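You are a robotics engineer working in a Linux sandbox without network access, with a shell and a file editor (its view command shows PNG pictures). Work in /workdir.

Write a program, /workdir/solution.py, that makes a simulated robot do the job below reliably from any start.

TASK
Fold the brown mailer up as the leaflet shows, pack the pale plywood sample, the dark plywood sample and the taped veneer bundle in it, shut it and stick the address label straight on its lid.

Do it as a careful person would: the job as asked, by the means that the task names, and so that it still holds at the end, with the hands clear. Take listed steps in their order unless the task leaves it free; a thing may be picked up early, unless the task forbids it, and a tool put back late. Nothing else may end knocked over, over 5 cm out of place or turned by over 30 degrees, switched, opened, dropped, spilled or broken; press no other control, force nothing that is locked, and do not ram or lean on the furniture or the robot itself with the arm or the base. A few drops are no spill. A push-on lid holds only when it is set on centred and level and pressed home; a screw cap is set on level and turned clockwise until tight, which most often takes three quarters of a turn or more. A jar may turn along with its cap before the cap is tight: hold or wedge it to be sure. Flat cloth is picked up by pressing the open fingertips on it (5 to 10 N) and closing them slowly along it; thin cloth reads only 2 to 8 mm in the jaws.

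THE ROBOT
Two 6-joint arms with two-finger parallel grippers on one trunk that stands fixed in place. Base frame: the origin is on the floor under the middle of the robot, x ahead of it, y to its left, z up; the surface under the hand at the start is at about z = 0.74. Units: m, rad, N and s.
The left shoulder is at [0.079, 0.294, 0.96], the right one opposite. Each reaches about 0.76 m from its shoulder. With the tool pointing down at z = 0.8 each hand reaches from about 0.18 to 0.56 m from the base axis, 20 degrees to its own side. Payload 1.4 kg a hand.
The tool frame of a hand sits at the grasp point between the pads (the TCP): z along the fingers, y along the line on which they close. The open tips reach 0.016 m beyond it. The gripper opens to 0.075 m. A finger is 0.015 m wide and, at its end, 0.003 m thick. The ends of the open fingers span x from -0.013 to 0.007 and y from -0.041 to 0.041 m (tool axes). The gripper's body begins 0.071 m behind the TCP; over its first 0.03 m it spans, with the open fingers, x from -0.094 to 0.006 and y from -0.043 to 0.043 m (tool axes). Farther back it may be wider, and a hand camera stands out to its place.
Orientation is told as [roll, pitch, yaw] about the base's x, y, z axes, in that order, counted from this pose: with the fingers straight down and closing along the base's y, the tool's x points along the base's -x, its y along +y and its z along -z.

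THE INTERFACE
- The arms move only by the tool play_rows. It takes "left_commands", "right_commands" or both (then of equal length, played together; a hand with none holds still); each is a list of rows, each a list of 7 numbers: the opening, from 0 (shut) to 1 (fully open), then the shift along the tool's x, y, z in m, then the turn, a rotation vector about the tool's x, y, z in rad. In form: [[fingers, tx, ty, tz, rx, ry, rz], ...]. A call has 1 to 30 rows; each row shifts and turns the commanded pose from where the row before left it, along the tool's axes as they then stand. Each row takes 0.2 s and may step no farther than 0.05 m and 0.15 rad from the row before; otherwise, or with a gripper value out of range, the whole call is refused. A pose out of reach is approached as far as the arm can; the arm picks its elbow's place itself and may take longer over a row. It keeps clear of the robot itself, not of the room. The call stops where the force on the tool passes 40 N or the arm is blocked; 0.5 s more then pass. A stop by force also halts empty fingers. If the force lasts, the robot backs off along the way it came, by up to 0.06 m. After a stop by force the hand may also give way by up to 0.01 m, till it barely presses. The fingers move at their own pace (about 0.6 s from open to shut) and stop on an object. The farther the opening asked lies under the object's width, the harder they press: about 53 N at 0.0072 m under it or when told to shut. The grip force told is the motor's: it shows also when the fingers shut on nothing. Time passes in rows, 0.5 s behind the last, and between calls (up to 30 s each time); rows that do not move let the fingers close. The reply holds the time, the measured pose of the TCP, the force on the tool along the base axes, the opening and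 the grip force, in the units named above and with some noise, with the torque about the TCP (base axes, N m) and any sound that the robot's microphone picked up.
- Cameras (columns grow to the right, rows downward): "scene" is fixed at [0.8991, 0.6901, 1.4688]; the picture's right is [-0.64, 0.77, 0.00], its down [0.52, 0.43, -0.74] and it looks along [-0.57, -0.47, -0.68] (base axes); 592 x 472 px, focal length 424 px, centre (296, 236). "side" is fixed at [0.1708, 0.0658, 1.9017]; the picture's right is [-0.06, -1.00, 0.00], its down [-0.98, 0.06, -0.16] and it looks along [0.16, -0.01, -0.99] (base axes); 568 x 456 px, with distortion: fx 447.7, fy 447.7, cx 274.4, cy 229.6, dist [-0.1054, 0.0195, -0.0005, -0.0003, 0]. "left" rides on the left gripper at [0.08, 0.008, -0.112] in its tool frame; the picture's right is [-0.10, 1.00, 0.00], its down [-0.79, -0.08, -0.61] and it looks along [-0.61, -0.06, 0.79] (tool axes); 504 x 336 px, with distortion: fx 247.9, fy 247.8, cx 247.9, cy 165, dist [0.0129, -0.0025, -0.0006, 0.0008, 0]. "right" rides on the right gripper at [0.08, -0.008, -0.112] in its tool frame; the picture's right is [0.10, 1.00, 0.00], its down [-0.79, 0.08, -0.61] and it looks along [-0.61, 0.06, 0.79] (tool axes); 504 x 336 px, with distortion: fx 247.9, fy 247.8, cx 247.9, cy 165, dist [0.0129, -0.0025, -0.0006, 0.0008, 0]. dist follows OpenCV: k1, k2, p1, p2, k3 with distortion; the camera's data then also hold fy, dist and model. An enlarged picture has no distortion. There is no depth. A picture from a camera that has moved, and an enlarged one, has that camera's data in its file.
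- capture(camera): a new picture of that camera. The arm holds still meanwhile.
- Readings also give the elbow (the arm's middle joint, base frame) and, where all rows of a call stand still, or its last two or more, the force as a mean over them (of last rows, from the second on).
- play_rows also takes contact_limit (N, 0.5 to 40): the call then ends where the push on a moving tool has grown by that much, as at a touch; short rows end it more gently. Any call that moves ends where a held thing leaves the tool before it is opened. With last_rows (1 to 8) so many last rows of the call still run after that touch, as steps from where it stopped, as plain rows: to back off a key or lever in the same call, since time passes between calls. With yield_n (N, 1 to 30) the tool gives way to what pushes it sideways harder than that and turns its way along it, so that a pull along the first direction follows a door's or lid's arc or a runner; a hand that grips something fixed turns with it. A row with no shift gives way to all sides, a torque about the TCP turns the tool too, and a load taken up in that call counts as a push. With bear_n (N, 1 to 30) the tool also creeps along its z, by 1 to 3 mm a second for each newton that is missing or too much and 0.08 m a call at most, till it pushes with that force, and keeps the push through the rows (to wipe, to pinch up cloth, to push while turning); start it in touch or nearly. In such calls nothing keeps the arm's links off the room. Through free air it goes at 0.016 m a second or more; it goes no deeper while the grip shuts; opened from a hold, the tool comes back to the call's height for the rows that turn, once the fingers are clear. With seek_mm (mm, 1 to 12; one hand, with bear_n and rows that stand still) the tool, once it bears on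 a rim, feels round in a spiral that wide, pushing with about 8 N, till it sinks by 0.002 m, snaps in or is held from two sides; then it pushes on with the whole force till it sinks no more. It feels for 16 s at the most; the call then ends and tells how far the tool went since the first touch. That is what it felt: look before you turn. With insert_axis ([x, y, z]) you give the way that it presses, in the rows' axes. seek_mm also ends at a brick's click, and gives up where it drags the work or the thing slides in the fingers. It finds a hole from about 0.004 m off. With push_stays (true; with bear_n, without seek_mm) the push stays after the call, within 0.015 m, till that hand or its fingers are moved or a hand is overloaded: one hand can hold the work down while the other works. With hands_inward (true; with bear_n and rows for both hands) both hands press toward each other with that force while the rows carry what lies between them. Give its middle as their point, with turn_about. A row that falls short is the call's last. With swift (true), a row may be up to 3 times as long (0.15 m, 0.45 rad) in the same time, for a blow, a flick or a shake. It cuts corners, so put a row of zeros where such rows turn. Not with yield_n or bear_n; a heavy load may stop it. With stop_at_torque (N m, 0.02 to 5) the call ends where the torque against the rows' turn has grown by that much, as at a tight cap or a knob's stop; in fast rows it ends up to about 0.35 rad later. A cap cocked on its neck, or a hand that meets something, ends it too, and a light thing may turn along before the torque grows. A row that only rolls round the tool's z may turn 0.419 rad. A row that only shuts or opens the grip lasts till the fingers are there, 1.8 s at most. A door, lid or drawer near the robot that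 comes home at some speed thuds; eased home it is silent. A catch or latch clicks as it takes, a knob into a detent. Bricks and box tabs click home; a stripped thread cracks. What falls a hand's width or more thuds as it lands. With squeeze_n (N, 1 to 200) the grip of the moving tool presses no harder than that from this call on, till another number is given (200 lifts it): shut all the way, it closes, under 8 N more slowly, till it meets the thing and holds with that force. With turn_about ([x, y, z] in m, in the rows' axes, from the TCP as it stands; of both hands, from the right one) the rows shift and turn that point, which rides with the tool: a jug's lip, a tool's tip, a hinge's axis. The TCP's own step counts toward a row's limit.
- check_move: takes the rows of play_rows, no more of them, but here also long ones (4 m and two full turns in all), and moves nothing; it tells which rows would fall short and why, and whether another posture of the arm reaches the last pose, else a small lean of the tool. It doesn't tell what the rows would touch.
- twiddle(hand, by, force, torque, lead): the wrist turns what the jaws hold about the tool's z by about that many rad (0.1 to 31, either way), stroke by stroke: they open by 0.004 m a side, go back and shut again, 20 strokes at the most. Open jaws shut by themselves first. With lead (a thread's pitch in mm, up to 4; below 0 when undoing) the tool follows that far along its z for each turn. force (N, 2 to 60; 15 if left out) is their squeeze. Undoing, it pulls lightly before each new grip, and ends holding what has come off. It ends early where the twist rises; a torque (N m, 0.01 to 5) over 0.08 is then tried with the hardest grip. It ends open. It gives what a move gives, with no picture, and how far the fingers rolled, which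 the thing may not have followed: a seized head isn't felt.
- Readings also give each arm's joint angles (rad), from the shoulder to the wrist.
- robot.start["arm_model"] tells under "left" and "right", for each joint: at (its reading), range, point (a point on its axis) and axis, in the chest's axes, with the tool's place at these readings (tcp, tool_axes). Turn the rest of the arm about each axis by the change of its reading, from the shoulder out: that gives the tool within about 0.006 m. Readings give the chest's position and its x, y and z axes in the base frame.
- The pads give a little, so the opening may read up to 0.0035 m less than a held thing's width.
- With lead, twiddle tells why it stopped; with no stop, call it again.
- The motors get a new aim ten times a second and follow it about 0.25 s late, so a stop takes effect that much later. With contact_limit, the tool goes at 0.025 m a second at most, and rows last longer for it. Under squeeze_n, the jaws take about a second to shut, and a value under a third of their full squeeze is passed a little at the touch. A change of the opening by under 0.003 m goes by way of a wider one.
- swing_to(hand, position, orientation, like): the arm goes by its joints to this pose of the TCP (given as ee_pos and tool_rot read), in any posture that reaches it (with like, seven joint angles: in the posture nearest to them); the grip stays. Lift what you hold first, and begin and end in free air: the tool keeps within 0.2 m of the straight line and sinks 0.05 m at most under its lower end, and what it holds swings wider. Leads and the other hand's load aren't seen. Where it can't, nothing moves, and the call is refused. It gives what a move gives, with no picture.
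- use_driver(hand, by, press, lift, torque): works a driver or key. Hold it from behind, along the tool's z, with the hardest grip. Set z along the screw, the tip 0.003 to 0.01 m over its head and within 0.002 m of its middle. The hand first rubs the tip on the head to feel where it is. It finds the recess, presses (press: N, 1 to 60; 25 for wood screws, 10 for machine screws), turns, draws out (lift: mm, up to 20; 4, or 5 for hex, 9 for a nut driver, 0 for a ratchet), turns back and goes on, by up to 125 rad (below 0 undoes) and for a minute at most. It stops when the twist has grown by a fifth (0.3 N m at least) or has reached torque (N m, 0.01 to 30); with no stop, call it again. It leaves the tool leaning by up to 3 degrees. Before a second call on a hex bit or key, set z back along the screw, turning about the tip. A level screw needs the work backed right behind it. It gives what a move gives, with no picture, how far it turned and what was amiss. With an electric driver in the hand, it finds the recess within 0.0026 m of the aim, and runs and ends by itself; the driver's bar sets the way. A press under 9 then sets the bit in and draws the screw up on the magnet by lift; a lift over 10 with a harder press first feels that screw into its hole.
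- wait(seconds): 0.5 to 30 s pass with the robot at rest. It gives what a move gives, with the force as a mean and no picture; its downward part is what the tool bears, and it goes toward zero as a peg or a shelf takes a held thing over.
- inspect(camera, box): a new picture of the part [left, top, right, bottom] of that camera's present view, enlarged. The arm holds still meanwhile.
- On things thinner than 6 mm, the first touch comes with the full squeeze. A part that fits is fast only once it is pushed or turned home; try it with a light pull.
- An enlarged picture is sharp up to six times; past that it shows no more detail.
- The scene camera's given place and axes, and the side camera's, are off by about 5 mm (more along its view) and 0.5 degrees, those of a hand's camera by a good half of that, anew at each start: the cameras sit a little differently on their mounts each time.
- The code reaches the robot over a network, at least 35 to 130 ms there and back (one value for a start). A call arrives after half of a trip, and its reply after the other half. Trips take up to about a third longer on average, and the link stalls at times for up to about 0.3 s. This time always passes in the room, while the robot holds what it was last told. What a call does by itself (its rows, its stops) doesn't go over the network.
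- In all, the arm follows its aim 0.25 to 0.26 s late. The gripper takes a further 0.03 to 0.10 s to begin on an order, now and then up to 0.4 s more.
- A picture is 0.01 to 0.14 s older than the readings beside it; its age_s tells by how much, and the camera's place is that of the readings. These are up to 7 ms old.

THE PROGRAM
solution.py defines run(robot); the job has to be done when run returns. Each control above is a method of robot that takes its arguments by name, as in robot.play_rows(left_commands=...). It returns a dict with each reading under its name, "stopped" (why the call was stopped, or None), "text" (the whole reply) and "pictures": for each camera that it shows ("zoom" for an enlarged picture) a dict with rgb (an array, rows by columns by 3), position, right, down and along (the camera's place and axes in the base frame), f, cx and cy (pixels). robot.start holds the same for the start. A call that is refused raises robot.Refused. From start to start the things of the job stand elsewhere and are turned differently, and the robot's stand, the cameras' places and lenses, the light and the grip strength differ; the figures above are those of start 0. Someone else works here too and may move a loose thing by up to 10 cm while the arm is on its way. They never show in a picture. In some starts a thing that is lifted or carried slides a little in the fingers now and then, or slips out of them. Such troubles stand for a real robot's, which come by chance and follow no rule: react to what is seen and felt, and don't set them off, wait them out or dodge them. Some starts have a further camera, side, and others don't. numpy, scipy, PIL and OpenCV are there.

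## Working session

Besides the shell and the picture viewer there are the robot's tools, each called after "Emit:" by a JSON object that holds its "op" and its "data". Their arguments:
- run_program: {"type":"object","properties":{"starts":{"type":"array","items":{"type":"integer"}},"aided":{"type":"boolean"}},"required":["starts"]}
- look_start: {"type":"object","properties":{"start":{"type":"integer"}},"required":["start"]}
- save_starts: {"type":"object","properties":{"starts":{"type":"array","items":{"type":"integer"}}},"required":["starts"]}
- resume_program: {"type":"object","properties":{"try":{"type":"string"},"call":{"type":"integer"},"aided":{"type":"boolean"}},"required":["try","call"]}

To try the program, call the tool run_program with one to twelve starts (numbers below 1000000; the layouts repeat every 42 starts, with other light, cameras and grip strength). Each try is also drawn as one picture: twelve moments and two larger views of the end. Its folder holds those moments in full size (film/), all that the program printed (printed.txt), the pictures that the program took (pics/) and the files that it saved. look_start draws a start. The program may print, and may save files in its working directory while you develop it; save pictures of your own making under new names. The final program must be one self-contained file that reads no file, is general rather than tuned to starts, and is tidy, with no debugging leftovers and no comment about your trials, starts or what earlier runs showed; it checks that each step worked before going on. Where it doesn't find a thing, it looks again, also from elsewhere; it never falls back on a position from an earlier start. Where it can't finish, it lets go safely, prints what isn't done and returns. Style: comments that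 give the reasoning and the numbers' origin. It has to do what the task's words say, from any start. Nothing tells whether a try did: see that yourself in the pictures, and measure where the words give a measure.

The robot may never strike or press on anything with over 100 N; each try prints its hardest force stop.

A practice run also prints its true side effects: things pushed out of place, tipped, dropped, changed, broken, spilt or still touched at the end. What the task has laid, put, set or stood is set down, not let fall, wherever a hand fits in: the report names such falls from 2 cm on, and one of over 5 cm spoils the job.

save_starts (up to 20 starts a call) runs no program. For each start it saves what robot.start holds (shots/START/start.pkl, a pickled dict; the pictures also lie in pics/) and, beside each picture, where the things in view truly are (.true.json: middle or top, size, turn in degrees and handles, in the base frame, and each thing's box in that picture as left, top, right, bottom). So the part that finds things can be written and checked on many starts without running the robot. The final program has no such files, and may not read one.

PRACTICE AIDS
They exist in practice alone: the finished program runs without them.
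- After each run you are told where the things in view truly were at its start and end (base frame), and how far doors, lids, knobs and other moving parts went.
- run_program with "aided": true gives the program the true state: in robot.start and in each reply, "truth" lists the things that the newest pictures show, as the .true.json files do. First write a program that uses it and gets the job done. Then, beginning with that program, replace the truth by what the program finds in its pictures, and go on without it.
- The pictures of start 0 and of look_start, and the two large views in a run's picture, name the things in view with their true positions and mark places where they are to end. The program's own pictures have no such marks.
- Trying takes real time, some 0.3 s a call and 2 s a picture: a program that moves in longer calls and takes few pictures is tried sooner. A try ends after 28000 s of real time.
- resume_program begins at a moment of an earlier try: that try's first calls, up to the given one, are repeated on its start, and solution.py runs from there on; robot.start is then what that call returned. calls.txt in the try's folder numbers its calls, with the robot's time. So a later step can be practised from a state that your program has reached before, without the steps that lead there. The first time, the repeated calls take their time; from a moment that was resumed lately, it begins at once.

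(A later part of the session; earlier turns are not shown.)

Emit:
{"op": "run_program", "data": {"starts": [277,278,280,281,282,283,284,285,286,287,288,289], "aided": true}}

```text
start 277: the program ran to its end; ended at 419 s after 237 calls; force stops 0; side effects: none; picture: runs/070_start277/film.png
truly, at the start (base frame, m): brown mailer middle [0.266, 0.23, 0.741], turned -39.0 degrees; pale plywood sample middle [0.331, 0.592, 0.749], turned -117.0 degrees; brown mailer inside top [0.269, 0.233, 0.743], turned -39.0 degrees; dark plywood sample middle [0.196, 0.486, 0.749], turned -12.0 degrees; taped veneer bundle middle [0.218, -0.209, 0.749], turned 174.0 degrees; address label middle [0.502, -0.124, 0.815], turned -98.0 degrees; brown mailer left lid wing middle [0.294, 0.446, 0.741], turned to 0.0 degrees (shut 90.0, open 0.0); brown mailer lid middle [0.383, 0.373, 0.741], turned to -0.0 degrees (shut 90.0, open 0.0); brown mailer tuck flap middle [0.438, 0.441, 0.741], turned to -0.0 degrees (shut 90.0, open 0.0); brown mailer left back ear middle [0.225, 0.381, 0.741], turned to 0.0 degrees (shut 90.0, open 0.0); brown mailer right front ear middle [0.307, 0.078, 0.741], turned to -0.0 degrees (shut 90.0, open 0.0); brown mailer back wall middle [0.325, 0.302, 0.741], turned to -0.0 degrees (shut 90.0, open 0.0); brown mailer front wall middle [0.208, 0.158, 0.741], turned to 0.0 degrees (shut 90.0, open 0.0); brown mailer right outer wall middle [0.371, 0.144, 0.741], turned to 0.0 degrees (shut 90.0, open 0.0); brown mailer right wall top middle [0.398, 0.122, 0.741], turned to 0.0 degrees (shut 90.0, open 0.0); brown mailer right lid wing middle [0.473, 0.3, 0.741], turned to 0.0 degrees (shut 90.0, open 0.0)
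truly, at the end (base frame, m): brown mailer middle [0.343, 0.193, 0.742], turned -123.0 degrees; pale plywood sample middle [0.331, 0.592, 0.749], turned -117.0 degrees; brown mailer inside top [0.346, 0.191, 0.743], turned -123.0 degrees; dark plywood sample middle [0.196, 0.486, 0.749], turned -12.0 degrees; taped veneer bundle middle [0.218, -0.209, 0.749], turned 174.0 degrees; address label middle [0.502, -0.124, 0.815], turned -98.0 degrees; brown mailer front wall middle [0.29, 0.228, 0.773], turned to 86.4 degrees (shut 90.0, open 0.0); brown mailer left front ear middle [0.355, 0.336, 0.771], turned to -10.8 degrees (shut 90.0, open 0.0); brown mailer right front ear middle [0.216, 0.124, 0.771], turned to -10.8 degrees (shut 90.0, open 0.0); brown mailer left outer wall middle [0.417, 0.306, 0.742], turned to 0.3 degrees (shut 90.0, open 0.0); brown mailer left wall top middle [0.436, 0.335, 0.742], turned to 0.0 degrees (shut 90.0, open 0.0); brown mailer right outer wall middle [0.269, 0.08, 0.742], turned to 0.2 degrees (shut 90.0, open 0.0); brown mailer right back ear middle [0.364, 0.057, 0.769], turned to 85.7 degrees (shut 90.0, open 0.0); brown mailer back wall middle [0.421, 0.142, 0.742], turned to -0.0 degrees (shut 90.0, open 0.0); brown mailer left inner wall middle [0.455, 0.363, 0.742], turned to -0.0 degrees (shut 90.0, open 0.0); brown mailer left back ear middle [0.49, 0.249, 0.742], turned to 0.3 degrees (shut 90.0, open 0.0)
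truly, parts that move: brown mailer left lid wing turns from 90 (shut) to 0 (open) degrees: 0 at the start, 0 to 0 on the way, -0 at the end; brown mailer lid turns from 90 (shut) to 0 (open) degrees: -0 at the start, -0.3 to 0.2 on the way, 0.2 at the end; brown mailer tuck flap turns from 90 (shut) to 0 (open) degrees: -0 at the start, -0 to -0 on the way, -0 at the end; brown mailer left back ear turns from 90 (shut) to 0 (open) degrees: 0 at the start, 0 to 0.3 on the way, 0.3 at the end; brown mailer right front ear turns from 90 (shut) to 0 (open) degrees: -0 at the start, -24.2 to 0.1 on the way, -10.8 at the end; brown mailer back wall turns from 90 (shut) to 0 (open) degrees: -0 at the start, -0.2 to 13.2 on the way, -0 at the end; brown mailer front wall turns from 90 (shut) to 0 (open) degrees: 0 at the start, 0 to 145.1 on the way, 86.4 at the end; brown mailer right outer wall turns from 90 (shut) to 0 (open) degrees: 0 at the start, -0.2 to 0.4 on the way, 0.2 at the end

start 278: the program ran to its end; ended at 639 s after 304 calls; force stops 0; side effects: none; picture: runs/070_start278/film.png
truly, at the start (base frame, m): brown mailer middle [0.309, -0.035, 0.741], turned -75.0 degrees; pale plywood sample middle [0.278, 0.283, 0.749], turned 102.0 degrees; brown mailer inside top [0.312, -0.034, 0.743], turned -75.0 degrees; dark plywood sample middle [0.49, 0.361, 0.749], turned -178.0 degrees; taped veneer bundle middle [0.321, -0.379, 0.749], turned 32.0 degrees; address label middle [0.575, -0.262, 0.815], turned -92.0 degrees; brown mailer right outer wall middle [0.343, -0.165, 0.741], turned to 0.0 degrees (shut 90.0, open 0.0); brown mailer right front ear middle [0.252, -0.181, 0.741], turned to -0.0 degrees (shut 90.0,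 open 0.0); brown mailer right wall top middle [0.352, -0.199, 0.741], turned to 0.0 degrees (shut 90.0, open 0.0); brown mailer left outer wall middle [0.274, 0.096, 0.741], turned to 0.0 degrees (shut 90.0, open 0.0); brown mailer left wall top middle [0.265, 0.13, 0.741], turned to 0.0 degrees (shut 90.0, open 0.0); brown mailer left front ear middle [0.188, 0.065, 0.741], turned to -0.0 degrees (shut 90.0, open 0.0); brown mailer right inner wall middle [0.36, -0.232, 0.741], turned to 0.0 degrees (shut 90.0, open 0.0); brown mailer front wall middle [0.219, -0.058, 0.741], turned to 0.0 degrees (shut 90.0, open 0.0); brown mailer left inner wall middle [0.257, 0.163, 0.741], turned to 0.0 degrees (shut 90.0, open 0.0); brown mailer right back ear middle [0.43, -0.135, 0.741], turned to 0.0 degrees (shut 90.0, open 0.0)
truly, at the end (base frame, m): brown mailer middle [0.346, -0.008, 0.742], turned -106.0 degrees; pale plywood sample middle [0.374, 0.452, 0.749], turned -180.0 degrees; brown mailer inside top [0.349, -0.01, 0.743], turned -106.0 degrees; dark plywood sample middle [0.243, 0.451, 0.749], turned -59.0 degrees; taped veneer bundle middle [0.321, -0.379, 0.749], turned 32.0 degrees; address label middle [0.575, -0.262, 0.815], turned -92.0 degrees; brown mailer right inner wall middle [0.29, -0.205, 0.743], turned to 0.3 degrees (shut 90.0, open 0.0); brown mailer left front ear middle [0.314, 0.132, 0.771], turned to -13.1 degrees (shut 90.0, open 0.0); brown mailer right front ear middle [0.244, -0.111, 0.771], turned to -13.1 degrees (shut 90.0, open 0.0); brown mailer right wall top middle [0.299, -0.172, 0.742], turned to 0.5 degrees (shut 90.0, open 0.0); brown mailer right outer wall middle [0.309, -0.138, 0.742], turned to 0.5 degrees (shut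 90.0, open 0.0); brown mailer right back ear middle [0.406, -0.131, 0.769], turned to 87.6 degrees (shut 90.0, open 0.0); brown mailer left inner wall middle [0.401, 0.188, 0.742], turned to 0.0 degrees (shut 90.0, open 0.0); brown mailer left wall top middle [0.392, 0.155, 0.742], turned to 0.5 degrees (shut 90.0, open 0.0); brown mailer left outer wall middle [0.383, 0.121, 0.742], turned to 0.2 degrees (shut 90.0, open 0.0); brown mailer front wall middle [0.285, 0.009, 0.773], turned to 87.2 degrees (shut 90.0, open 0.0)
truly, parts that move: brown mailer right outer wall turns from 90 (shut) to 0 (open) degrees: 0 at the start, -1.4 to 0.5 on the way, 0.5 at the end; brown mailer right front ear turns from 90 (shut) to 0 (open) degrees: -0 at the start, -13.2 to 0.2 on the way, -13.1 at the end; brown mailer right wall top turns from 90 (shut) to 0 (open) degrees: 0 at the start, 0 to 0.6 on the way, 0.5 at the end; brown mailer left outer wall turns from 90 (shut) to 0 (open) degrees: 0 at the start, -0.2 to 0.6 on the way, 0.2 at the end; brown mailer left wall top turns from 90 (shut) to 0 (open) degrees: 0 at the start, 0 to 0.6 on the way, 0.5 at the end; brown mailer left front ear turns from 90 (shut) to 0 (open) degrees: -0 at the start, -27.9 to 9.4 on the way, -13.1 at the end; brown mailer right inner wall turns from 90 (shut) to 0 (open) degrees: 0 at the start, 0 to 0.4 on the way, 0.3 at the end; brown mailer front wall turns from 90 (shut) to 0 (open) degrees: 0 at the start, 0 to 146.6 on the way, 87.2 at the end

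start 280: the program ran to its end; ended at 962 s after 541 calls; force stops 0; side effects: none; picture: runs/070_start280/film.png
truly, at the start (base frame, m): brown mailer middle [0.438, 0.194, 0.741], turned -93.0 degrees; pale plywood sample middle [0.326, 0.511, 0.749], turned -67.0 degrees; brown mailer inside top [0.442, 0.194, 0.743], turned -93.0 degrees; dark plywood sample middle [0.652, 0.427, 0.749], turned 8.0 degrees; taped veneer bundle middle [0.468, -0.326, 0.749], turned -120.0 degrees; address label middle [0.581, -0.182, 0.815], turned -60.0 degrees; brown mailer front wall middle [0.345, 0.198, 0.741], turned to 0.0 degrees (shut 90.0, open 0.0); brown mailer left front ear middle [0.352, 0.325, 0.741], turned to -0.0 degrees (shut 90.0, open 0.0); brown mailer left outer wall middle [0.444, 0.329, 0.741], turned to 0.0 degrees (shut 90.0, open 0.0); brown mailer right front ear middle [0.341, 0.071, 0.741], turned to -0.0 degrees (shut 90.0, open 0.0); brown mailer left wall top middle [0.446, 0.364, 0.741], turned to 0.0 degrees (shut 90.0, open 0.0); brown mailer left inner wall middle [0.447, 0.398, 0.741], turned to 0.0 degrees (shut 90.0, open 0.0); brown mailer right outer wall middle [0.432, 0.059, 0.741], turned to 0.0 degrees (shut 90.0, open 0.0); brown mailer back wall middle [0.531, 0.19, 0.741], turned to -0.0 degrees (shut 90.0, open 0.0); brown mailer left back ear middle [0.535, 0.317, 0.741], turned to 0.0 degrees (shut 90.0, open 0.0); brown mailer right wall top middle [0.43, 0.024, 0.741], turned to 0.0 degrees (shut 90.0, open 0.0)
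truly, at the end (base frame, m): brown mailer middle [0.426, 0.077, 0.742], turned -68.0 degrees; pale plywood sample middle [0.326, 0.511, 0.749], turned -67.0 degrees; brown mailer inside top [0.429, 0.078, 0.743], turned -68.0 degrees; dark plywood sample middle [0.652, 0.427, 0.749], turned 8.0 degrees; taped veneer bundle middle [0.468, -0.326, 0.749], turned -120.0 degrees; address label middle [0.581, -0.182, 0.815], turned -60.0 degrees; brown mailer left inner wall middle [0.351, 0.26, 0.775], turned to 0.8 degrees (shut 90.0, open 0.0); brown mailer left front ear middle [0.341, 0.16, 0.778], turned to 70.1 degrees (shut 90.0, open 0.0); brown mailer left wall top middle [0.363, 0.231, 0.763], turned to 0.7 degrees (shut 90.0, open 0.0); brown mailer left outer wall middle [0.375, 0.2, 0.752], turned to 19.0 degrees (shut 90.0, open 0.0); brown mailer left back ear middle [0.445, 0.196, 0.782], turned to 82.4 degrees (shut 90.0, open 0.0); brown mailer left lid wing middle [0.521, 0.24, 0.829], turned to 0.1 degrees (shut 90.0, open 0.0); brown mailer front wall middle [0.359, 0.05, 0.771], turned to 71.3 degrees (shut 90.0, open 0.0); brown mailer right front ear middle [0.421, -0.034, 0.779], turned to 88.6 degrees (shut 90.0, open 0.0); brown mailer right inner wall middle [0.469, -0.031, 0.811], turned to 72.0 degrees (shut 90.0, open 0.0); brown mailer right wall top middle [0.479, -0.057, 0.794], turned to 30.3 degrees (shut 90.0, open 0.0)
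truly, parts that move: brown mailer front wall turns from 90 (shut) to 0 (open) degrees: 0 at the start, 0 to 137 on the way, 71.3 at the end; brown mailer left front ear turns from 90 (shut) to 0 (open) degrees: -0 at the start, -1.1 to 147.1 on the way, 70.1 at the end; brown mailer left outer wall turns from 90 (shut) to 0 (open) degrees: 0 at the start, 0 to 58.2 on the way, 19 at the end; brown mailer right front ear turns from 90 (shut) to 0 (open) degrees: -0 at the start, -4.5 to 149.6 on the way, 88.6 at the end; brown mailer left wall top turns from 90 (shut) to 0 (open) degrees: 0 at the start, 0 to 8.1 on the way, 0.7 at the end; brown mailer left inner wall turns from 90 (shut) to 0 (open) degrees: 0 at the start, 0 to 7.2 on the way, 0.8 at the end; brown mailer right outer wall turns from 90 (shut) to 0 (open) degrees: 0 at the start, -0.7 to 90.5 on the way, 50.8 at the end; brown mailer back wall turns from 90 (shut) to 0 (open) degrees: -0 at the start, -0 to 90 on the way, 45.3 at the end

start 281: the program ran to its end; ended at 826 s after 432 calls; force stops 1, the hardest at 40 N; side effects: none; picture: runs/070_start281/film.png
truly, at the start (base frame, m): brown mailer middle [0.262, 0.095, 0.741], turned -110.0 degrees; pale plywood sample middle [0.288, 0.401, 0.749], turned -74.0 degrees; brown mailer inside top [0.266, 0.094, 0.743], turned -110.0 degrees; dark plywood sample middle [0.466, 0.379, 0.749], turned 120.0 degrees; taped veneer bundle middle [0.237, -0.254, 0.749], turned -91.0 degrees; address label middle [0.322, -0.273, 0.815], turned -112.0 degrees; brown mailer right back ear middle [0.306, -0.056, 0.741], turned to 0.0 degrees (shut 90.0, open 0.0); brown mailer right outer wall middle [0.217, -0.032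, 0.741], turned to 0.0 degrees (shut 90.0, open 0.0); brown mailer left outer wall middle [0.307, 0.222, 0.741], turned to 0.0 degrees (shut 90.0, open 0.0); brown mailer left wall top middle [0.319, 0.255, 0.741], turned to 0.0 degrees (shut 90.0, open 0.0); brown mailer right wall top middle [0.205, -0.065, 0.741], turned to 0.0 degrees (shut 90.0, open 0.0); brown mailer left back ear middle [0.391, 0.184, 0.741], turned to 0.0 degrees (shut 90.0, open 0.0); brown mailer left inner wall middle [0.331, 0.287, 0.741], turned to 0.0 degrees (shut 90.0, open 0.0); brown mailer right inner wall middle [0.193, -0.097, 0.741], turned to 0.0 degrees (shut 90.0, open 0.0); brown mailer back wall middle [0.35, 0.064, 0.741], turned to -0.0 degrees (shut 90.0, open 0.0); brown mailer right lid wing middle [0.398, -0.076, 0.741], turned to 0.0 degrees (shut 90.0, open 0.0)
truly, at the end (base frame, m): brown mailer middle [0.377, 0.05, 0.742], turned -101.0 degrees; pale plywood sample middle [0.367, 0.485, 0.749], turned -1.0 degrees; brown mailer inside top [0.381, 0.049, 0.743], turned -101.0 degrees; dark plywood sample middle [0.504, 0.448, 0.749], turned 119.0 degrees; taped veneer bundle middle [0.376, -0.461, 0.749], turned -125.0 degrees; address label middle [0.322, -0.273, 0.815], turned -112.0 degrees; label feeder middle [0.358, -0.287, 0.777], turned -112.0 degrees; brown mailer left front ear middle [0.334, 0.187, 0.771], turned to -8.3 degrees (shut 90.0, open 0.0); brown mailer right inner wall middle [0.339, -0.151, 0.742], turned to 0.0 degrees (shut 90.0, open 0.0); brown mailer left inner wall middle [0.415, 0.25, 0.744], turned to 1.3 degrees (shut 90.0, open 0.0); brown mailer left wall top middle [0.409, 0.217, 0.742], turned to 1.2 degrees (shut 90.0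, open 0.0); brown mailer right front ear middle [0.286, -0.062, 0.771], turned to -8.3 degrees (shut 90.0, open 0.0); brown mailer left outer wall middle [0.402, 0.182, 0.742], turned to 0.7 degrees (shut 90.0, open 0.0); brown mailer right wall top middle [0.345, -0.117, 0.742], turned to 0.2 degrees (shut 90.0, open 0.0); brown mailer front wall middle [0.314, 0.062, 0.773], turned to 85.6 degrees (shut 90.0, open 0.0); brown mailer right outer wall middle [0.352, -0.083, 0.742], turned to 0.2 degrees (shut 90.0, open 0.0)
truly, parts that move: brown mailer right back ear turns from 90 (shut) to 0 (open) degrees: 0 at the start, -0.7 to 148.8 on the way, 87.9 at the end; brown mailer right outer wall turns from 90 (shut) to 0 (open) degrees: 0 at the start, -0.7 to 0.4 on the way, 0.2 at the end; brown mailer left outer wall turns from 90 (shut) to 0 (open) degrees: 0 at the start, -1.4 to 3 on the way, 0.7 at the end; brown mailer left wall top turns from 90 (shut) to 0 (open) degrees: 0 at the start, 0 to 1.7 on the way, 1.2 at the end; brown mailer right wall top turns from 90 (shut) to 0 (open) degrees: 0 at the start, 0 to 0.2 on the way, 0.2 at the end; brown mailer left back ear turns from 90 (shut) to 0 (open) degrees: 0 at the start, 0 to 4 on the way, 1.3 at the end; brown mailer left inner wall turns from 90 (shut) to 0 (open) degrees: 0 at the start, 0 to 1.4 on the way, 1.3 at the end; brown mailer right inner wall turns from 90 (shut) to 0 (open) degrees: 0 at the start, 0 to 0.1 on the way, 0 at the end

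start 282: the program ran to its end; ended at 1355 s after 712 calls; force stops 0; side effects: none; picture: runs/070_start282/film.png
truly, at the start (base frame, m): brown mailer middle [0.461, 0.012, 0.741], turned -22.0 degrees; pale plywood sample middle [0.334, 0.434, 0.749], turned 51.0 degrees; brown mailer inside top [0.462, 0.016, 0.743], turned -22.0 degrees; dark plywood sample middle [0.468, 0.54, 0.749], turned 116.0 degrees; taped veneer bundle middle [0.289, -0.188, 0.749], turned 86.0 degrees; address label middle [0.515, -0.214, 0.815], turned -90.0 degrees; brown mailer left inner wall middle [0.272, 0.09, 0.741], turned to 0.0 degrees (shut 90.0, open 0.0); brown mailer left back ear middle [0.378, 0.145, 0.741], turned to 0.0 degrees (shut 90.0, open 0.0); brown mailer left wall top middle [0.304, 0.077, 0.741], turned to 0.0 degrees (shut 90.0, open 0.0); brown mailer left outer wall middle [0.336, 0.063, 0.741], turned to 0.0 degrees (shut 90.0, open 0.0); brown mailer left lid wing middle [0.425, 0.227, 0.741], turned to 0.0 degrees (shut 90.0, open 0.0); brown mailer left front ear middle [0.308, -0.024, 0.741], turned to -0.0 degrees (shut 90.0, open 0.0); brown mailer back wall middle [0.496, 0.098, 0.741], turned to -0.0 degrees (shut 90.0, open 0.0); brown mailer lid middle [0.531, 0.182, 0.741], turned to -0.0 degrees (shut 90.0, open 0.0); brown mailer front wall middle [0.425, -0.074, 0.741], turned to 0.0 degrees (shut 90.0, open 0.0); brown mailer tuck flap middle [0.565, 0.264, 0.741], turned to -0.0 degrees (shut 90.0, open 0.0)
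truly, at the end (base frame, m): brown mailer middle [0.391, 0.099, 0.741], turned -100.0 degrees; pale plywood sample middle [0.394, 0.098, 0.77], turned -12.0 degrees; brown mailer inside top [0.395, 0.099, 0.743], turned -100.0 degrees; dark plywood sample middle [0.397, 0.129, 0.752], turned -13.0 degrees; taped veneer bundle middle [0.388, 0.067, 0.752], turned -9.0 degrees; address label middle [0.391, 0.082, 0.803], turned -101.0 degrees; brown mailer left wall top middle [0.408, 0.198, 0.805], turned to 79.0 degrees (shut 90.0, open 0.0); brown mailer left front ear middle [0.373, 0.204, 0.773], turned to 89.5 degrees (shut 90.0, open 0.0); brown mailer left inner wall middle [0.407, 0.194, 0.775], turned to 100.2 degrees (shut 90.0, open 0.0); brown mailer left outer wall middle [0.408, 0.201, 0.773], turned to 89.6 degrees (shut 90.0, open 0.0); brown mailer left lid wing middle [0.414, 0.186, 0.779], turned to 96.9 degrees (shut 90.0, open 0.0); brown mailer front wall middle [0.329, 0.11, 0.773], turned to 87.3 degrees (shut 90.0, open 0.0); brown mailer tuck flap middle [0.337, 0.108, 0.772], turned to 80.2 degrees (shut 90.0, open 0.0); brown mailer lid middle [0.399, 0.098, 0.802], turned to 98.5 degrees (shut 90.0, open 0.0); brown mailer left back ear middle [0.445, 0.192, 0.775], turned to 89.5 degrees (shut 90.0, open 0.0); brown mailer back wall middle [0.455, 0.088, 0.773], turned to 83.7 degrees (shut 90.0, open 0.0)
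truly, parts that move: brown mailer left inner wall turns from 90 (shut) to 0 (open) degrees: 0 at the start, 0 to 112.1 on the way, 100.2 at the end; brown mailer left back ear turns from 90 (shut) to 0 (open) degrees: 0 at the start, 0 to 145.8 on the way, 89.5 at the end; brown mailer left wall top turns from 90 (shut) to 0 (open) degrees: 0 at the start, 0 to 87.9 on the way, 79 at the end; brown mailer left outer wall turns from 90 (shut) to 0 (open) degrees: 0 at the start, 0 to 90.4 on the way, 89.6 at the end; brown mailer left lid wing turns from 90 (shut) to 0 (open) degrees: 0 at the start, 0 to 162.2 on the way, 96.9 at the end; brown mailer left front ear turns from 90 (shut) to 0 (open) degrees: -0 at the start, -13.8 to 139.8 on the way, 89.5 at the end; brown mailer back wall turns from 90 (shut) to 0 (open) degrees: -0 at the start, -0.1 to 89.8 on the way, 83.7 at the end; brown mailer lid turns from 90 (shut) to 0 (open) degrees: -0 at the start, -6.8 to 98.5 on the way, 98.5 at the end

start 283: the program ran to its end; ended at 1749 s after 968 calls; force stops 1, the hardest at 40 N; side effects: none; picture: runs/070_start283/film.png
truly, at the start (base frame, m): brown mailer middle [0.429, -0.107, 0.741], turned 30.0 degrees; pale plywood sample middle [0.576, 0.291, 0.749], turned 19.0 degrees; brown mailer inside top [0.427, -0.104, 0.743], turned 30.0 degrees; dark plywood sample middle [0.434, 0.364, 0.749], turned -161.0 degrees; taped veneer bundle middle [0.237, -0.396, 0.749], turned 115.0 degrees; address label middle [0.458, -0.35, 0.815], turned -90.0 degrees; brown mailer left outer wall middle [0.312, -0.175, 0.741], turned to 0.0 degrees (shut 90.0, open 0.0); brown mailer left wall top middle [0.282, -0.193, 0.741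], turned to 0.0 degrees (shut 90.0, open 0.0); brown mailer left front ear middle [0.365, -0.251, 0.741], turned to -0.0 degrees (shut 90.0, open 0.0); brown mailer left inner wall middle [0.253, -0.21, 0.741], turned to 0.0 degrees (shut 90.0, open 0.0); brown mailer left back ear middle [0.273, -0.092, 0.741], turned to 0.0 degrees (shut 90.0, open 0.0); brown mailer front wall middle [0.476, -0.187, 0.741], turned to 0.0 degrees (shut 90.0, open 0.0); brown mailer back wall middle [0.382, -0.027, 0.741], turned to -0.0 degrees (shut 90.0, open 0.0); label feeder middle [0.496, -0.35, 0.777], turned -90.0 degrees; brown mailer left lid wing middle [0.236, -0.005, 0.741], turned to 0.0 degrees (shut 90.0, open 0.0); brown mailer lid middle [0.336, 0.052, 0.741], turned to -0.0 degrees (shut 90.0, open 0.0)
truly, at the end (base frame, m): brown mailer middle [0.451, 0.028, 0.741], turned -107.0 degrees; pale plywood sample middle [0.465, 0.052, 0.752], turned -18.0 degrees; brown mailer inside top [0.455, 0.027, 0.743], turned -107.0 degrees; dark plywood sample middle [0.448, -0.006, 0.752], turned 163.0 degrees; taped veneer bundle middle [0.458, 0.021, 0.77], turned 163.0 degrees; address label middle [0.458, -0.35, 0.815], turned -90.0 degrees; brown mailer tuck flap middle [0.397, 0.045, 0.872], turned to 46.3 degrees (shut 90.0, open 0.0); brown mailer left lid wing middle [0.48, 0.11, 0.823], turned to 102.5 degrees (shut 90.0, open 0.0); brown mailer right lid wing middle [0.428, -0.059, 0.823], turned to 94.8 degrees (shut 90.0, open 0.0); brown mailer left wall top middle [0.48, 0.124, 0.805], turned to 80.9 degrees (shut 90.0, open 0.0); brown mailer right wall top middle [0.421, -0.068, 0.805], turned to 87.1 degrees (shut 90.0, open 0.0); brown mailer left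 front ear middle [0.447, 0.134, 0.773], turned to 89.5 degrees (shut 90.0, open 0.0); label feeder middle [0.496, -0.35, 0.777], turned -90.0 degrees; brown mailer right front ear middle [0.388, -0.057, 0.773], turned to 89.5 degrees (shut 90.0, open 0.0); brown mailer right outer wall middle [0.42, -0.071, 0.773], turned to 89.5 degrees (shut 90.0, open 0.0); brown mailer front wall middle [0.391, 0.047, 0.773], turned to 88.3 degrees (shut 90.0, open 0.0)
truly, parts that move: brown mailer left outer wall turns from 90 (shut) to 0 (open) degrees: 0 at the start, -5.2 to 90.4 on the way, 89.6 at the end; brown mailer left wall top turns from 90 (shut) to 0 (open) degrees: 0 at the start, -1.9 to 98.3 on the way, 80.9 at the end; brown mailer left front ear turns from 90 (shut) to 0 (open) degrees: -0 at the start, -20.6 to 145.1 on the way, 89.5 at the end; brown mailer left inner wall turns from 90 (shut) to 0 (open) degrees: 0 at the start, -1.4 to 110.1 on the way, 98.3 at the end; brown mailer left back ear turns from 90 (shut) to 0 (open) degrees: 0 at the start, -0.1 to 152.3 on the way, 89.5 at the end; brown mailer front wall turns from 90 (shut) to 0 (open) degrees: 0 at the start, 0 to 143.7 on the way, 88.3 at the end; brown mailer back wall turns from 90 (shut) to 0 (open) degrees: -0 at the start, -0.7 to 89.9 on the way, 84.1 at the end; brown mailer left lid wing turns from 90 (shut) to 0 (open) degrees: 0 at the start, 0 to 172 on the way, 102.5 at the end

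start 284: the program ran to its end; ended at 1414 s after 825 calls; force stops 0; side effects: none; picture: runs/070_start284/film.png
truly, at the start (base frame, m): brown mailer middle [0.336, 0.119, 0.741], turned -87.0 degrees; pale plywood sample middle [0.442, 0.438, 0.749], turned 152.0 degrees; brown mailer inside top [0.34, 0.119, 0.743], turned -87.0 degrees; dark plywood sample middle [0.565, 0.319, 0.749], turned 164.0 degrees; taped veneer bundle middle [0.364, -0.212, 0.749], turned -52.0 degrees; address label middle [0.628, -0.209, 0.815], turned -66.0 degrees; brown mailer right front ear middle [0.251, -0.013, 0.741], turned to -0.0 degrees (shut 90.0, open 0.0); brown mailer right outer wall middle [0.343, -0.016, 0.741], turned to 0.0 degrees (shut 90.0, open 0.0); brown mailer right wall top middle [0.345, -0.051, 0.741], turned to 0.0 degrees (shut 90.0, open 0.0); brown mailer right inner wall middle [0.347, -0.085, 0.741], turned to 0.0 degrees (shut 90.0, open 0.0); brown mailer front wall middle [0.244, 0.114, 0.741], turned to 0.0 degrees (shut 90.0, open 0.0); brown mailer right back ear middle [0.434, -0.004, 0.741], turned to 0.0 degrees (shut 90.0, open 0.0); brown mailer back wall middle [0.429, 0.123, 0.741], turned to -0.0 degrees (shut 90.0, open 0.0); brown mailer left inner wall middle [0.326, 0.322, 0.741], turned to 0.0 degrees (shut 90.0, open 0.0); brown mailer right lid wing middle [0.527, 0.013, 0.741], turned to 0.0 degrees (shut 90.0, open 0.0); brown mailer left wall top middle [0.328, 0.288, 0.741], turned to 0.0 degrees (shut 90.0, open 0.0)
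truly, at the end (base frame, m): brown mailer middle [0.411, 0.039, 0.741], turned -105.0 degrees; pale plywood sample middle [0.415, 0.039, 0.77], turned 161.0 degrees; brown mailer inside top [0.415, 0.038, 0.743], turned -105.0 degrees; dark plywood sample middle [0.419, 0.068, 0.752], turned 165.0 degrees; taped veneer bundle middle [0.408, 0.002, 0.752], turned -13.0 degrees; address label middle [0.41, 0.024, 0.803], turned -104.0 degrees; brown mailer left wall top middle [0.437, 0.136, 0.805], turned to 81.6 degrees (shut 90.0, open 0.0); brown mailer left front ear middle [0.403, 0.145, 0.773], turned to 89.5 degrees (shut 90.0, open 0.0); brown mailer right wall top middle [0.386, -0.058, 0.805], turned to 79.0 degrees (shut 90.0, open 0.0); brown mailer left outer wall middle [0.438, 0.139, 0.773], turned to 89.6 degrees (shut 90.0, open 0.0); brown mailer left inner wall middle [0.436, 0.133, 0.774], turned to 97.7 degrees (shut 90.0, open 0.0); brown mailer left lid wing middle [0.441, 0.121, 0.779], turned to 102.3 degrees (shut 90.0, open 0.0); brown mailer front wall middle [0.351, 0.055, 0.773], turned to 88.0 degrees (shut 90.0, open 0.0); brown mailer tuck flap middle [0.358, 0.053, 0.772], turned to 80.3 degrees (shut 90.0, open 0.0); brown mailer right front ear middle [0.352, -0.049, 0.773], turned to 89.5 degrees (shut 90.0, open 0.0); brown mailer right outer wall middle [0.385, -0.061, 0.773], turned to 89.6 degrees (shut 90.0, open 0.0)
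truly, parts that move: brown mailer right front ear turns from 90 (shut) to 0 (open) degrees: -0 at the start, -17.6 to 143.8 on the way, 89.5 at the end; brown mailer right outer wall turns from 90 (shut) to 0 (open) degrees: 0 at the start, -0.5 to 90.4 on the way, 89.6 at the end; brown mailer right wall top turns from 90 (shut) to 0 (open) degrees: 0 at the start, -0.3 to 89.6 on the way, 79 at the end; brown mailer right inner wall turns from 90 (shut) to 0 (open) degrees: 0 at the start, -0.2 to 109.4 on the way, 100.3 at the end; brown mailer front wall turns from 90 (shut) to 0 (open) degrees: 0 at the start, 0 to 142.7 on the way, 88 at the end; brown mailer right back ear turns from 90 (shut) to 0 (open) degrees: 0 at the start, -0.1 to 146.3 on the way, 89.5 at the end; brown mailer back wall turns from 90 (shut) to 0 (open) degrees: -0 at the start, -0.2 to 89.3 on the way, 83.7 at the end; brown mailer left inner wall turns from 90 (shut) to 0 (open) degrees: 0 at the start, -0.1 to 103 on the way, 97.7 at the end

start 285: the program ran to its end; ended at 510 s after 266 calls; force stops 0; side effects: none; picture: runs/070_start285/film.png
truly, at the start (base frame, m): brown mailer middle [0.448, -0.004, 0.741], turned -111.0 degrees; pale plywood sample middle [0.435, 0.232, 0.749], turned 64.0 degrees; brown mailer inside top [0.452, -0.005, 0.743], turned -111.0 degrees; dark plywood sample middle [0.637, 0.325, 0.749], turned -10.0 degrees; taped veneer bundle middle [0.499, -0.497, 0.749], turned 51.0 degrees; address label middle [0.698, -0.405, 0.815], turned -107.0 degrees; brown mailer left front ear middle [0.407, 0.148, 0.741], turned to -0.0 degrees (shut 90.0, open 0.0); brown mailer left inner wall middle [0.52, 0.188, 0.741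], turned to 0.0 degrees (shut 90.0, open 0.0); brown mailer right inner wall middle [0.376, -0.195, 0.741], turned to 0.0 degrees (shut 90.0, open 0.0); brown mailer left wall top middle [0.508, 0.155, 0.741], turned to 0.0 degrees (shut 90.0, open 0.0); brown mailer left outer wall middle [0.495, 0.123, 0.741], turned to 0.0 degrees (shut 90.0, open 0.0); brown mailer right wall top middle [0.388, -0.163, 0.741], turned to 0.0 degrees (shut 90.0, open 0.0)
truly, at the end (base frame, m): brown mailer middle [0.429, -0.006, 0.742], turned -114.0 degrees; pale plywood sample middle [0.435, 0.232, 0.749], turned 64.0 degrees; brown mailer inside top [0.432, -0.007, 0.743], turned -114.0 degrees; dark plywood sample middle [0.637, 0.325, 0.749], turned -10.0 degrees; taped veneer bundle middle [0.499, -0.497, 0.749], turned 51.0 degrees; address label middle [0.698, -0.405, 0.815], turned -107.0 degrees; brown mailer right inner wall middle [0.347, -0.193, 0.742], turned to -0.0 degrees (shut 90.0, open 0.0); brown mailer right front ear middle [0.315, -0.095, 0.771], turned to -9.3 degrees (shut 90.0, open 0.0); brown mailer left front ear middle [0.417, 0.138, 0.771], turned to -9.3 degrees (shut 90.0, open 0.0); brown mailer right wall top middle [0.36, -0.161, 0.742], turned to 0.4 degrees (shut 90.0, open 0.0); brown mailer right outer wall middle [0.374, -0.129, 0.742], turned to 0.2 degrees (shut 90.0, open 0.0); brown mailer right back ear middle [0.472, -0.134, 0.769], turned to 89.7 degrees (shut 90.0, open 0.0); brown mailer front wall middle [0.37, 0.02, 0.773], turned to 85.8 degrees (shut 90.0, open 0.0); brown mailer left inner wall middle [0.51, 0.181, 0.744], turned to 1.2 degrees (shut 90.0, open 0.0); brown mailer left wall top middle [0.497, 0.15, 0.742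], turned to 1.2 degrees (shut 90.0, open 0.0); brown mailer left outer wall middle [0.483, 0.118, 0.742], turned to 0.7 degrees (shut 90.0, open 0.0)
truly, parts that move: brown mailer left front ear turns from 90 (shut) to 0 (open) degrees: -0 at the start, -22.2 to -0 on the way, -9.3 at the end; brown mailer left inner wall turns from 90 (shut) to 0 (open) degrees: 0 at the start, 0 to 1.2 on the way, 1.2 at the end; brown mailer right inner wall turns from 90 (shut) to 0 (open) degrees: 0 at the start, 0 to 0 on the way, -0 at the end; brown mailer left wall top turns from 90 (shut) to 0 (open) degrees: 0 at the start, 0 to 1.3 on the way, 1.2 at the end; brown mailer left outer wall turns from 90 (shut) to 0 (open) degrees: 0 at the start, -2 to 1.5 on the way, 0.7 at the end; brown mailer right wall top turns from 90 (shut) to 0 (open) degrees: 0 at the start, 0 to 0.5 on the way, 0.4 at the end; brown mailer right outer wall turns from 90 (shut) to 0 (open) degrees: 0 at the start, -0.1 to 0.2 on the way, 0.2 at the end; brown mailer right back ear turns from 90 (shut) to 0 (open) degrees: 0 at the start, 0 to 151.7 on the way, 89.7 at the end

start 286: the program ran to its end; ended at 1336 s after 757 calls; force stops 1, the hardest at 40 N; side effects: none; picture: runs/070_start286/film.png
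truly, at the start (base frame, m): brown mailer middle [0.357, -0.035, 0.741], turned -83.0 degrees; pale plywood sample middle [0.359, 0.307, 0.749], turned -39.0 degrees; brown mailer inside top [0.361, -0.035, 0.743], turned -83.0 degrees; dark plywood sample middle [0.562, 0.408, 0.749], turned 16.0 degrees; taped veneer bundle middle [0.282, -0.348, 0.749], turned -132.0 degrees; address label middle [0.428, -0.327, 0.815], turned -82.0 degrees; brown mailer left wall top middle [0.335, 0.133, 0.741], turned to 0.0 degrees (shut 90.0, open 0.0); brown mailer left outer wall middle [0.34, 0.098, 0.741], turned to 0.0 degrees (shut 90.0, open 0.0); brown mailer left inner wall middle [0.331, 0.167, 0.741], turned to 0.0 degrees (shut 90.0, open 0.0); brown mailer left front ear middle [0.25, 0.079, 0.741], turned to -0.0 degrees (shut 90.0, open 0.0); brown mailer left back ear middle [0.432, 0.103, 0.741], turned to 0.0 degrees (shut 90.0, open 0.0); brown mailer front wall middle [0.265, -0.047, 0.741], turned to 0.0 degrees (shut 90.0, open 0.0); brown mailer right front ear middle [0.283, -0.174, 0.741], turned to -0.0 degrees (shut 90.0, open 0.0); brown mailer back wall middle [0.45, -0.023, 0.741], turned to -0.0 degrees (shut 90.0, open 0.0); brown mailer right outer wall middle [0.375, -0.169, 0.741], turned to 0.0 degrees (shut 90.0, open 0.0); brown mailer left lid wing middle [0.526, 0.103, 0.741], turned to 0.0 degrees (shut 90.0, open 0.0)
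truly, at the end (base frame, m): brown mailer middle [0.563, 0.033, 0.741], turned -105.0 degrees; pale plywood sample middle [0.566, 0.063, 0.752], turned -16.0 degrees; brown mailer inside top [0.567, 0.032, 0.743], turned -105.0 degrees; dark plywood sample middle [0.552, 0.0, 0.752], turned -16.0 degrees; taped veneer bundle middle [0.56, 0.026, 0.77], turned 162.0 degrees; address label middle [0.428, -0.327, 0.815], turned -82.0 degrees; label feeder middle [0.466, -0.321, 0.777], turned -82.0 degrees; brown mailer tuck flap middle [0.527, 0.042, 0.897], turned to 46.9 degrees (shut 90.0, open 0.0); brown mailer right lid wing middle [0.551, -0.055, 0.836], turned to 99.6 degrees (shut 90.0, open 0.0); brown mailer left front ear middle [0.556, 0.138, 0.772], turned to 89.5 degrees (shut 90.0, open 0.0); brown mailer right wall top middle [0.538, -0.064, 0.805], turned to 80.6 degrees (shut 90.0, open 0.0); brown mailer left lid wing middle [0.596, 0.114, 0.836], turned to 101.6 degrees (shut 90.0, open 0.0); brown mailer front wall middle [0.504, 0.048, 0.773], turned to 89.7 degrees (shut 90.0, open 0.0); brown mailer right front ear middle [0.505, -0.056, 0.772], turned to 89.5 degrees (shut 90.0, open 0.0); brown mailer left wall top middle [0.589, 0.13, 0.805], turned to 79.8 degrees (shut 90.0, open 0.0); brown mailer right outer wall middle [0.537, -0.067, 0.773], turned to 89.6 degrees (shut 90.0, open 0.0)
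truly, parts that move: brown mailer left wall top turns from 90 (shut) to 0 (open) degrees: 0 at the start, 0 to 92.5 on the way, 79.8 at the end; brown mailer left outer wall turns from 90 (shut) to 0 (open) degrees: 0 at the start, -0.1 to 90.4 on the way, 89.6 at the end; brown mailer left inner wall turns from 90 (shut) to 0 (open) degrees: 0 at the start, 0 to 109.2 on the way, 99.4 at the end; brown mailer left front ear turns from 90 (shut) to 0 (open) degrees: -0 at the start, -20 to 146 on the way, 89.5 at the end; brown mailer left back ear turns from 90 (shut) to 0 (open) degrees: 0 at the start, 0 to 148.7 on the way, 89.8 at the end; brown mailer front wall turns from 90 (shut) to 0 (open) degrees: 0 at the start, 0 to 143.5 on the way, 89.7 at the end; brown mailer right front ear turns from 90 (shut) to 0 (open) degrees: -0 at the start, -20 to 144 on the way, 89.5 at the end; brown mailer back wall turns from 90 (shut) to 0 (open) degrees: -0 at the start, -0.2 to 90.1 on the way, 83.7 at the end

start 287: the program ran to its end; ended at 1373 s after 779 calls; force stops 1, the hardest at 40 N; side effects: none; picture: runs/070_start287/film.png
truly, at the start (base frame, m): brown mailer middle [0.456, -0.053, 0.741], turned -78.0 degrees; pale plywood sample middle [0.347, 0.272, 0.749], turned 39.0 degrees; brown mailer inside top [0.46, -0.052, 0.743], turned -78.0 degrees; dark plywood sample middle [0.585, 0.223, 0.749], turned -144.0 degrees; taped veneer bundle middle [0.402, -0.358, 0.749], turned -40.0 degrees; address label middle [0.566, -0.344, 0.815], turned -60.0 degrees; brown mailer left front ear middle [0.34, 0.053, 0.741], turned to -0.0 degrees (shut 90.0, open 0.0); brown mailer front wall middle [0.366, -0.072, 0.741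], turned to 0.0 degrees (shut 90.0, open 0.0); brown mailer right front ear middle [0.394, -0.196, 0.741], turned to -0.0 degrees (shut 90.0, open 0.0); brown mailer left inner wall middle [0.413, 0.147, 0.741], turned to 0.0 degrees (shut 90.0, open 0.0); brown mailer left wall top middle [0.42, 0.114, 0.741], turned to 0.0 degrees (shut 90.0, open 0.0); brown mailer left outer wall middle [0.428, 0.079, 0.741], turned to 0.0 degrees (shut 90.0, open 0.0); brown mailer right outer wall middle [0.485, -0.184, 0.741], turned to 0.0 degrees (shut 90.0, open 0.0); brown mailer right wall top middle [0.492, -0.219, 0.741], turned to 0.0 degrees (shut 90.0, open 0.0); brown mailer left back ear middle [0.519, 0.091, 0.741], turned to 0.0 degrees (shut 90.0, open 0.0); brown mailer right inner wall middle [0.5, -0.252, 0.741], turned to 0.0 degrees (shut 90.0, open 0.0)
truly, at the end (base frame, m): brown mailer middle [0.444, -0.012, 0.741], turned -104.0 degrees; pale plywood sample middle [0.461, 0.014, 0.752], turned 166.0 degrees; brown mailer inside top [0.448, -0.013, 0.743], turned -104.0 degrees; dark plywood sample middle [0.444, -0.009, 0.77], turned 169.0 degrees; taped veneer bundle middle [0.442, -0.047, 0.752], turned -14.0 degrees; address label middle [0.44, -0.033, 0.803], turned -104.0 degrees; brown mailer right wall top middle [0.419, -0.109, 0.805], turned to 79.4 degrees (shut 90.0, open 0.0); brown mailer right front ear middle [0.385, -0.1, 0.773], turned to 89.5 degrees (shut 90.0, open 0.0); brown mailer right outer wall middle [0.418, -0.112, 0.773], turned to 89.6 degrees (shut 90.0, open 0.0); brown mailer right inner wall middle [0.42, -0.105, 0.775], turned to 99.8 degrees (shut 90.0, open 0.0); brown mailer right lid wing middle [0.431, -0.098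, 0.779], turned to 102.9 degrees (shut 90.0, open 0.0); brown mailer left wall top middle [0.469, 0.085, 0.805], turned to 80.6 degrees (shut 90.0, open 0.0); brown mailer left front ear middle [0.435, 0.094, 0.773], turned to 89.5 degrees (shut 90.0, open 0.0); brown mailer right back ear middle [0.456, -0.118, 0.775], turned to 89.5 degrees (shut 90.0, open 0.0); brown mailer left outer wall middle [0.47, 0.088, 0.773], turned to 89.6 degrees (shut 90.0, open 0.0); brown mailer left inner wall middle [0.468, 0.081, 0.775], turned to 98.6 degrees (shut 90.0, open 0.0)
truly, parts that move: brown mailer left front ear turns from 90 (shut) to 0 (open) degrees: -0 at the start, -19.9 to 146 on the way, 89.5 at the end; brown mailer front wall turns from 90 (shut) to 0 (open) degrees: 0 at the start, -2.2 to 143.5 on the way, 87.8 at the end; brown mailer right front ear turns from 90 (shut) to 0 (open) degrees: -0 at the start, -19.9 to 142.1 on the way, 89.5 at the end; brown mailer left inner wall turns from 90 (shut) to 0 (open) degrees: 0 at the start, 0 to 109.8 on the way, 98.6 at the end; brown mailer left wall top turns from 90 (shut) to 0 (open) degrees: 0 at the start, 0 to 98.3 on the way, 80.6 at the end; brown mailer left outer wall turns from 90 (shut) to 0 (open) degrees: 0 at the start, -1.9 to 90.4 on the way, 89.6 at the end; brown mailer right outer wall turns from 90 (shut) to 0 (open) degrees: 0 at the start, -0.2 to 90.4 on the way, 89.6 at the end; brown mailer right wall top turns from 90 (shut) to 0 (open) degrees: 0 at the start, -0.9 to 87.1 on the way, 79.4 at the end

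start 288: the program ran to its end; ended at 1328 s after 702 calls; force stops 0; side effects: none; picture: runs/070_start288/film.png
truly, at the start (base frame, m): brown mailer middle [0.371, 0.099, 0.741], turned -104.0 degrees; pale plywood sample middle [0.333, 0.433, 0.749], turned -43.0 degrees; brown mailer inside top [0.375, 0.098, 0.743], turned -104.0 degrees; dark plywood sample middle [0.543, 0.417, 0.749], turned -156.0 degrees; taped veneer bundle middle [0.353, -0.234, 0.749], turned -15.0 degrees; address label middle [0.456, -0.265, 0.815], turned -88.0 degrees; brown mailer right wall top middle [0.331, -0.066, 0.741], turned to 0.0 degrees (shut 90.0, open 0.0); brown mailer right inner wall middle [0.323, -0.099, 0.741], turned to 0.0 degrees (shut 90.0, open 0.0); brown mailer right outer wall middle [0.339, -0.032, 0.741], turned to 0.0 degrees (shut 90.0, open 0.0); brown mailer right front ear middle [0.252, -0.003, 0.741], turned to -0.0 degrees (shut 90.0, open 0.0); brown mailer right back ear middle [0.43, -0.047, 0.741], turned to 0.0 degrees (shut 90.0, open 0.0); brown mailer left front ear middle [0.312, 0.244, 0.741], turned to -0.0 degrees (shut 90.0, open 0.0); brown mailer left outer wall middle [0.403, 0.23, 0.741], turned to 0.0 degrees (shut 90.0, open 0.0); brown mailer left wall top middle [0.412, 0.264, 0.741], turned to 0.0 degrees (shut 90.0, open 0.0); brown mailer left inner wall middle [0.42, 0.297, 0.741], turned to 0.0 degrees (shut 90.0, open 0.0); brown mailer front wall middle [0.281, 0.121, 0.741], turned to 0.0 degrees (shut 90.0, open 0.0)
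truly, at the end (base frame, m): brown mailer middle [0.43, 0.086, 0.741], turned -106.0 degrees; pale plywood sample middle [0.424, 0.052, 0.752], turned -16.0 degrees; brown mailer inside top [0.433, 0.085, 0.743], turned -106.0 degrees; dark plywood sample middle [0.44, 0.114, 0.752], turned 164.0 degrees; taped veneer bundle middle [0.433, 0.076, 0.77], turned -21.0 degrees; address label middle [0.428, 0.067, 0.803], turned -106.0 degrees; brown mailer left wall top middle [0.457, 0.182, 0.805], turned to 80.8 degrees (shut 90.0, open 0.0); brown mailer left front ear middle [0.422, 0.192, 0.773], turned to 89.5 degrees (shut 90.0, open 0.0); brown mailer front wall middle [0.369, 0.103, 0.773], turned to 87.4 degrees (shut 90.0, open 0.0); brown mailer tuck flap middle [0.377, 0.1, 0.772], turned to 80.2 degrees (shut 90.0, open 0.0); brown mailer left inner wall middle [0.456, 0.179, 0.775], turned to 98.5 degrees (shut 90.0, open 0.0); brown mailer left outer wall middle [0.457, 0.185, 0.773], turned to 89.6 degrees (shut 90.0, open 0.0); brown mailer left lid wing middle [0.461, 0.168, 0.779], turned to 99.1 degrees (shut 90.0, open 0.0); brown mailer lid middle [0.438, 0.083, 0.802], turned to 98.5 degrees (shut 90.0, open 0.0); label feeder middle [0.494, -0.264, 0.777], turned -88.0 degrees; brown mailer left back ear middle [0.493, 0.172, 0.775], turned to 89.7 degrees (shut 90.0, open 0.0)
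truly, parts that move: brown mailer right wall top turns from 90 (shut) to 0 (open) degrees: 0 at the start, -0.4 to 90.1 on the way, 79.2 at the end; brown mailer right inner wall turns from 90 (shut) to 0 (open) degrees: 0 at the start, -0.3 to 110.1 on the way, 100.1 at the end; brown mailer right outer wall turns from 90 (shut) to 0 (open) degrees: 0 at the start, 0 to 90.4 on the way, 89.6 at the end; brown mailer right front ear turns from 90 (shut) to 0 (open) degrees: -0 at the start, -8.2 to 142.5 on the way, 89.5 at the end; brown mailer right back ear turns from 90 (shut) to 0 (open) degrees: 0 at the start, 0 to 144.6 on the way, 89.5 at the end; brown mailer left front ear turns from 90 (shut) to 0 (open) degrees: -0 at the start, -20.2 to 148.5 on the way, 89.5 at the end; brown mailer left outer wall turns from 90 (shut) to 0 (open) degrees: 0 at the start, -1.4 to 90.4 on the way, 89.6 at the end; brown mailer left wall top turns from 90 (shut) to 0 (open) degrees: 0 at the start, -0.2 to 98.1 on the way, 80.8 at the end

start 289: the program ran to its end; ended at 1279 s after 728 calls; force stops 0; side effects: none; picture: runs/070_start289/film.png
truly, at the start (base frame, m): brown mailer middle [0.433, 0.022, 0.741], turned -87.0 degrees; pale plywood sample middle [0.467, 0.347, 0.749], turned -161.0 degrees; brown mailer inside top [0.437, 0.022, 0.743], turned -87.0 degrees; dark plywood sample middle [0.479, 0.536, 0.749], turned 110.0 degrees; taped veneer bundle middle [0.36, -0.363, 0.749], turned -102.0 degrees; address label middle [0.64, -0.236, 0.815], turned -53.0 degrees; brown mailer left front ear middle [0.334, 0.144, 0.741], turned to -0.0 degrees (shut 90.0, open 0.0); brown mailer left outer wall middle [0.425,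 0.157, 0.741], turned to 0.0 degrees (shut 90.0, open 0.0); brown mailer left wall top middle [0.424, 0.192, 0.741], turned to 0.0 degrees (shut 90.0, open 0.0); brown mailer left inner wall middle [0.422, 0.226, 0.741], turned to 0.0 degrees (shut 90.0, open 0.0); brown mailer front wall middle [0.34, 0.017, 0.741], turned to 0.0 degrees (shut 90.0, open 0.0); brown mailer left back ear middle [0.517, 0.154, 0.741], turned to 0.0 degrees (shut 90.0, open 0.0); brown mailer right front ear middle [0.348, -0.11, 0.741], turned to -0.0 degrees (shut 90.0, open 0.0); brown mailer back wall middle [0.526, 0.027, 0.741], turned to -0.0 degrees (shut 90.0, open 0.0); brown mailer right outer wall middle [0.44, -0.113, 0.741], turned to 0.0 degrees (shut 90.0, open 0.0); brown mailer right wall top middle [0.442, -0.148, 0.741], turned to 0.0 degrees (shut 90.0, open 0.0)
truly, at the end (base frame, m): brown mailer middle [0.428, 0.011, 0.741], turned -79.0 degrees; pale plywood sample middle [0.429, 0.017, 0.77], turned -170.0 degrees; brown mailer inside top [0.432, 0.012, 0.743], turned -79.0 degrees; dark plywood sample middle [0.423, 0.046, 0.752], turned 11.0 degrees; taped veneer bundle middle [0.435, -0.016, 0.752], turned 9.0 degrees; address label middle [0.436, -0.008, 0.804], turned -79.0 degrees; brown mailer left wall top middle [0.409, 0.109, 0.805], turned to 79.2 degrees (shut 90.0, open 0.0); brown mailer left front ear middle [0.374, 0.102, 0.773], turned to 89.5 degrees (shut 90.0, open 0.0); brown mailer left outer wall middle [0.408, 0.112, 0.773], turned to 89.6 degrees (shut 90.0, open 0.0); brown mailer left inner wall middle [0.409, 0.105, 0.775], turned to 100.0 degrees (shut 90.0, open 0.0); brown mailer left lid wing middle [0.419, 0.099, 0.779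], turned to 98.8 degrees (shut 90.0, open 0.0); brown mailer right wall top middle [0.447, -0.088, 0.805], turned to 81.0 degrees (shut 90.0, open 0.0); brown mailer left back ear middle [0.445, 0.116, 0.775], turned to 89.5 degrees (shut 90.0, open 0.0); brown mailer right front ear middle [0.412, -0.094, 0.773], turned to 89.5 degrees (shut 90.0, open 0.0); brown mailer right outer wall middle [0.447, -0.091, 0.773], turned to 89.6 degrees (shut 90.0, open 0.0); brown mailer right inner wall middle [0.446, -0.084, 0.775], turned to 98.3 degrees (shut 90.0, open 0.0)
truly, parts that move: brown mailer left front ear turns from 90 (shut) to 0 (open) degrees: -0 at the start, -1.6 to 144.1 on the way, 89.5 at the end; brown mailer left outer wall turns from 90 (shut) to 0 (open) degrees: 0 at the start, -0.3 to 90.4 on the way, 89.6 at the end; brown mailer left wall top turns from 90 (shut) to 0 (open) degrees: 0 at the start, 0 to 88.8 on the way, 79.2 at the end; brown mailer left inner wall turns from 90 (shut) to 0 (open) degrees: 0 at the start, 0 to 108.9 on the way, 100 at the end; brown mailer front wall turns from 90 (shut) to 0 (open) degrees: 0 at the start, 0 to 141.4 on the way, 88.1 at the end; brown mailer left back ear turns from 90 (shut) to 0 (open) degrees: 0 at the start, 0 to 151.8 on the way, 89.5 at the end; brown mailer right front ear turns from 90 (shut) to 0 (open) degrees: -0 at the start, -13.7 to 147.4 on the way, 89.5 at the end; brown mailer back wall turns from 90 (shut) to 0 (open) degrees: -0 at the start, -0.3 to 89.7 on the way, 83.7 at the end
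```

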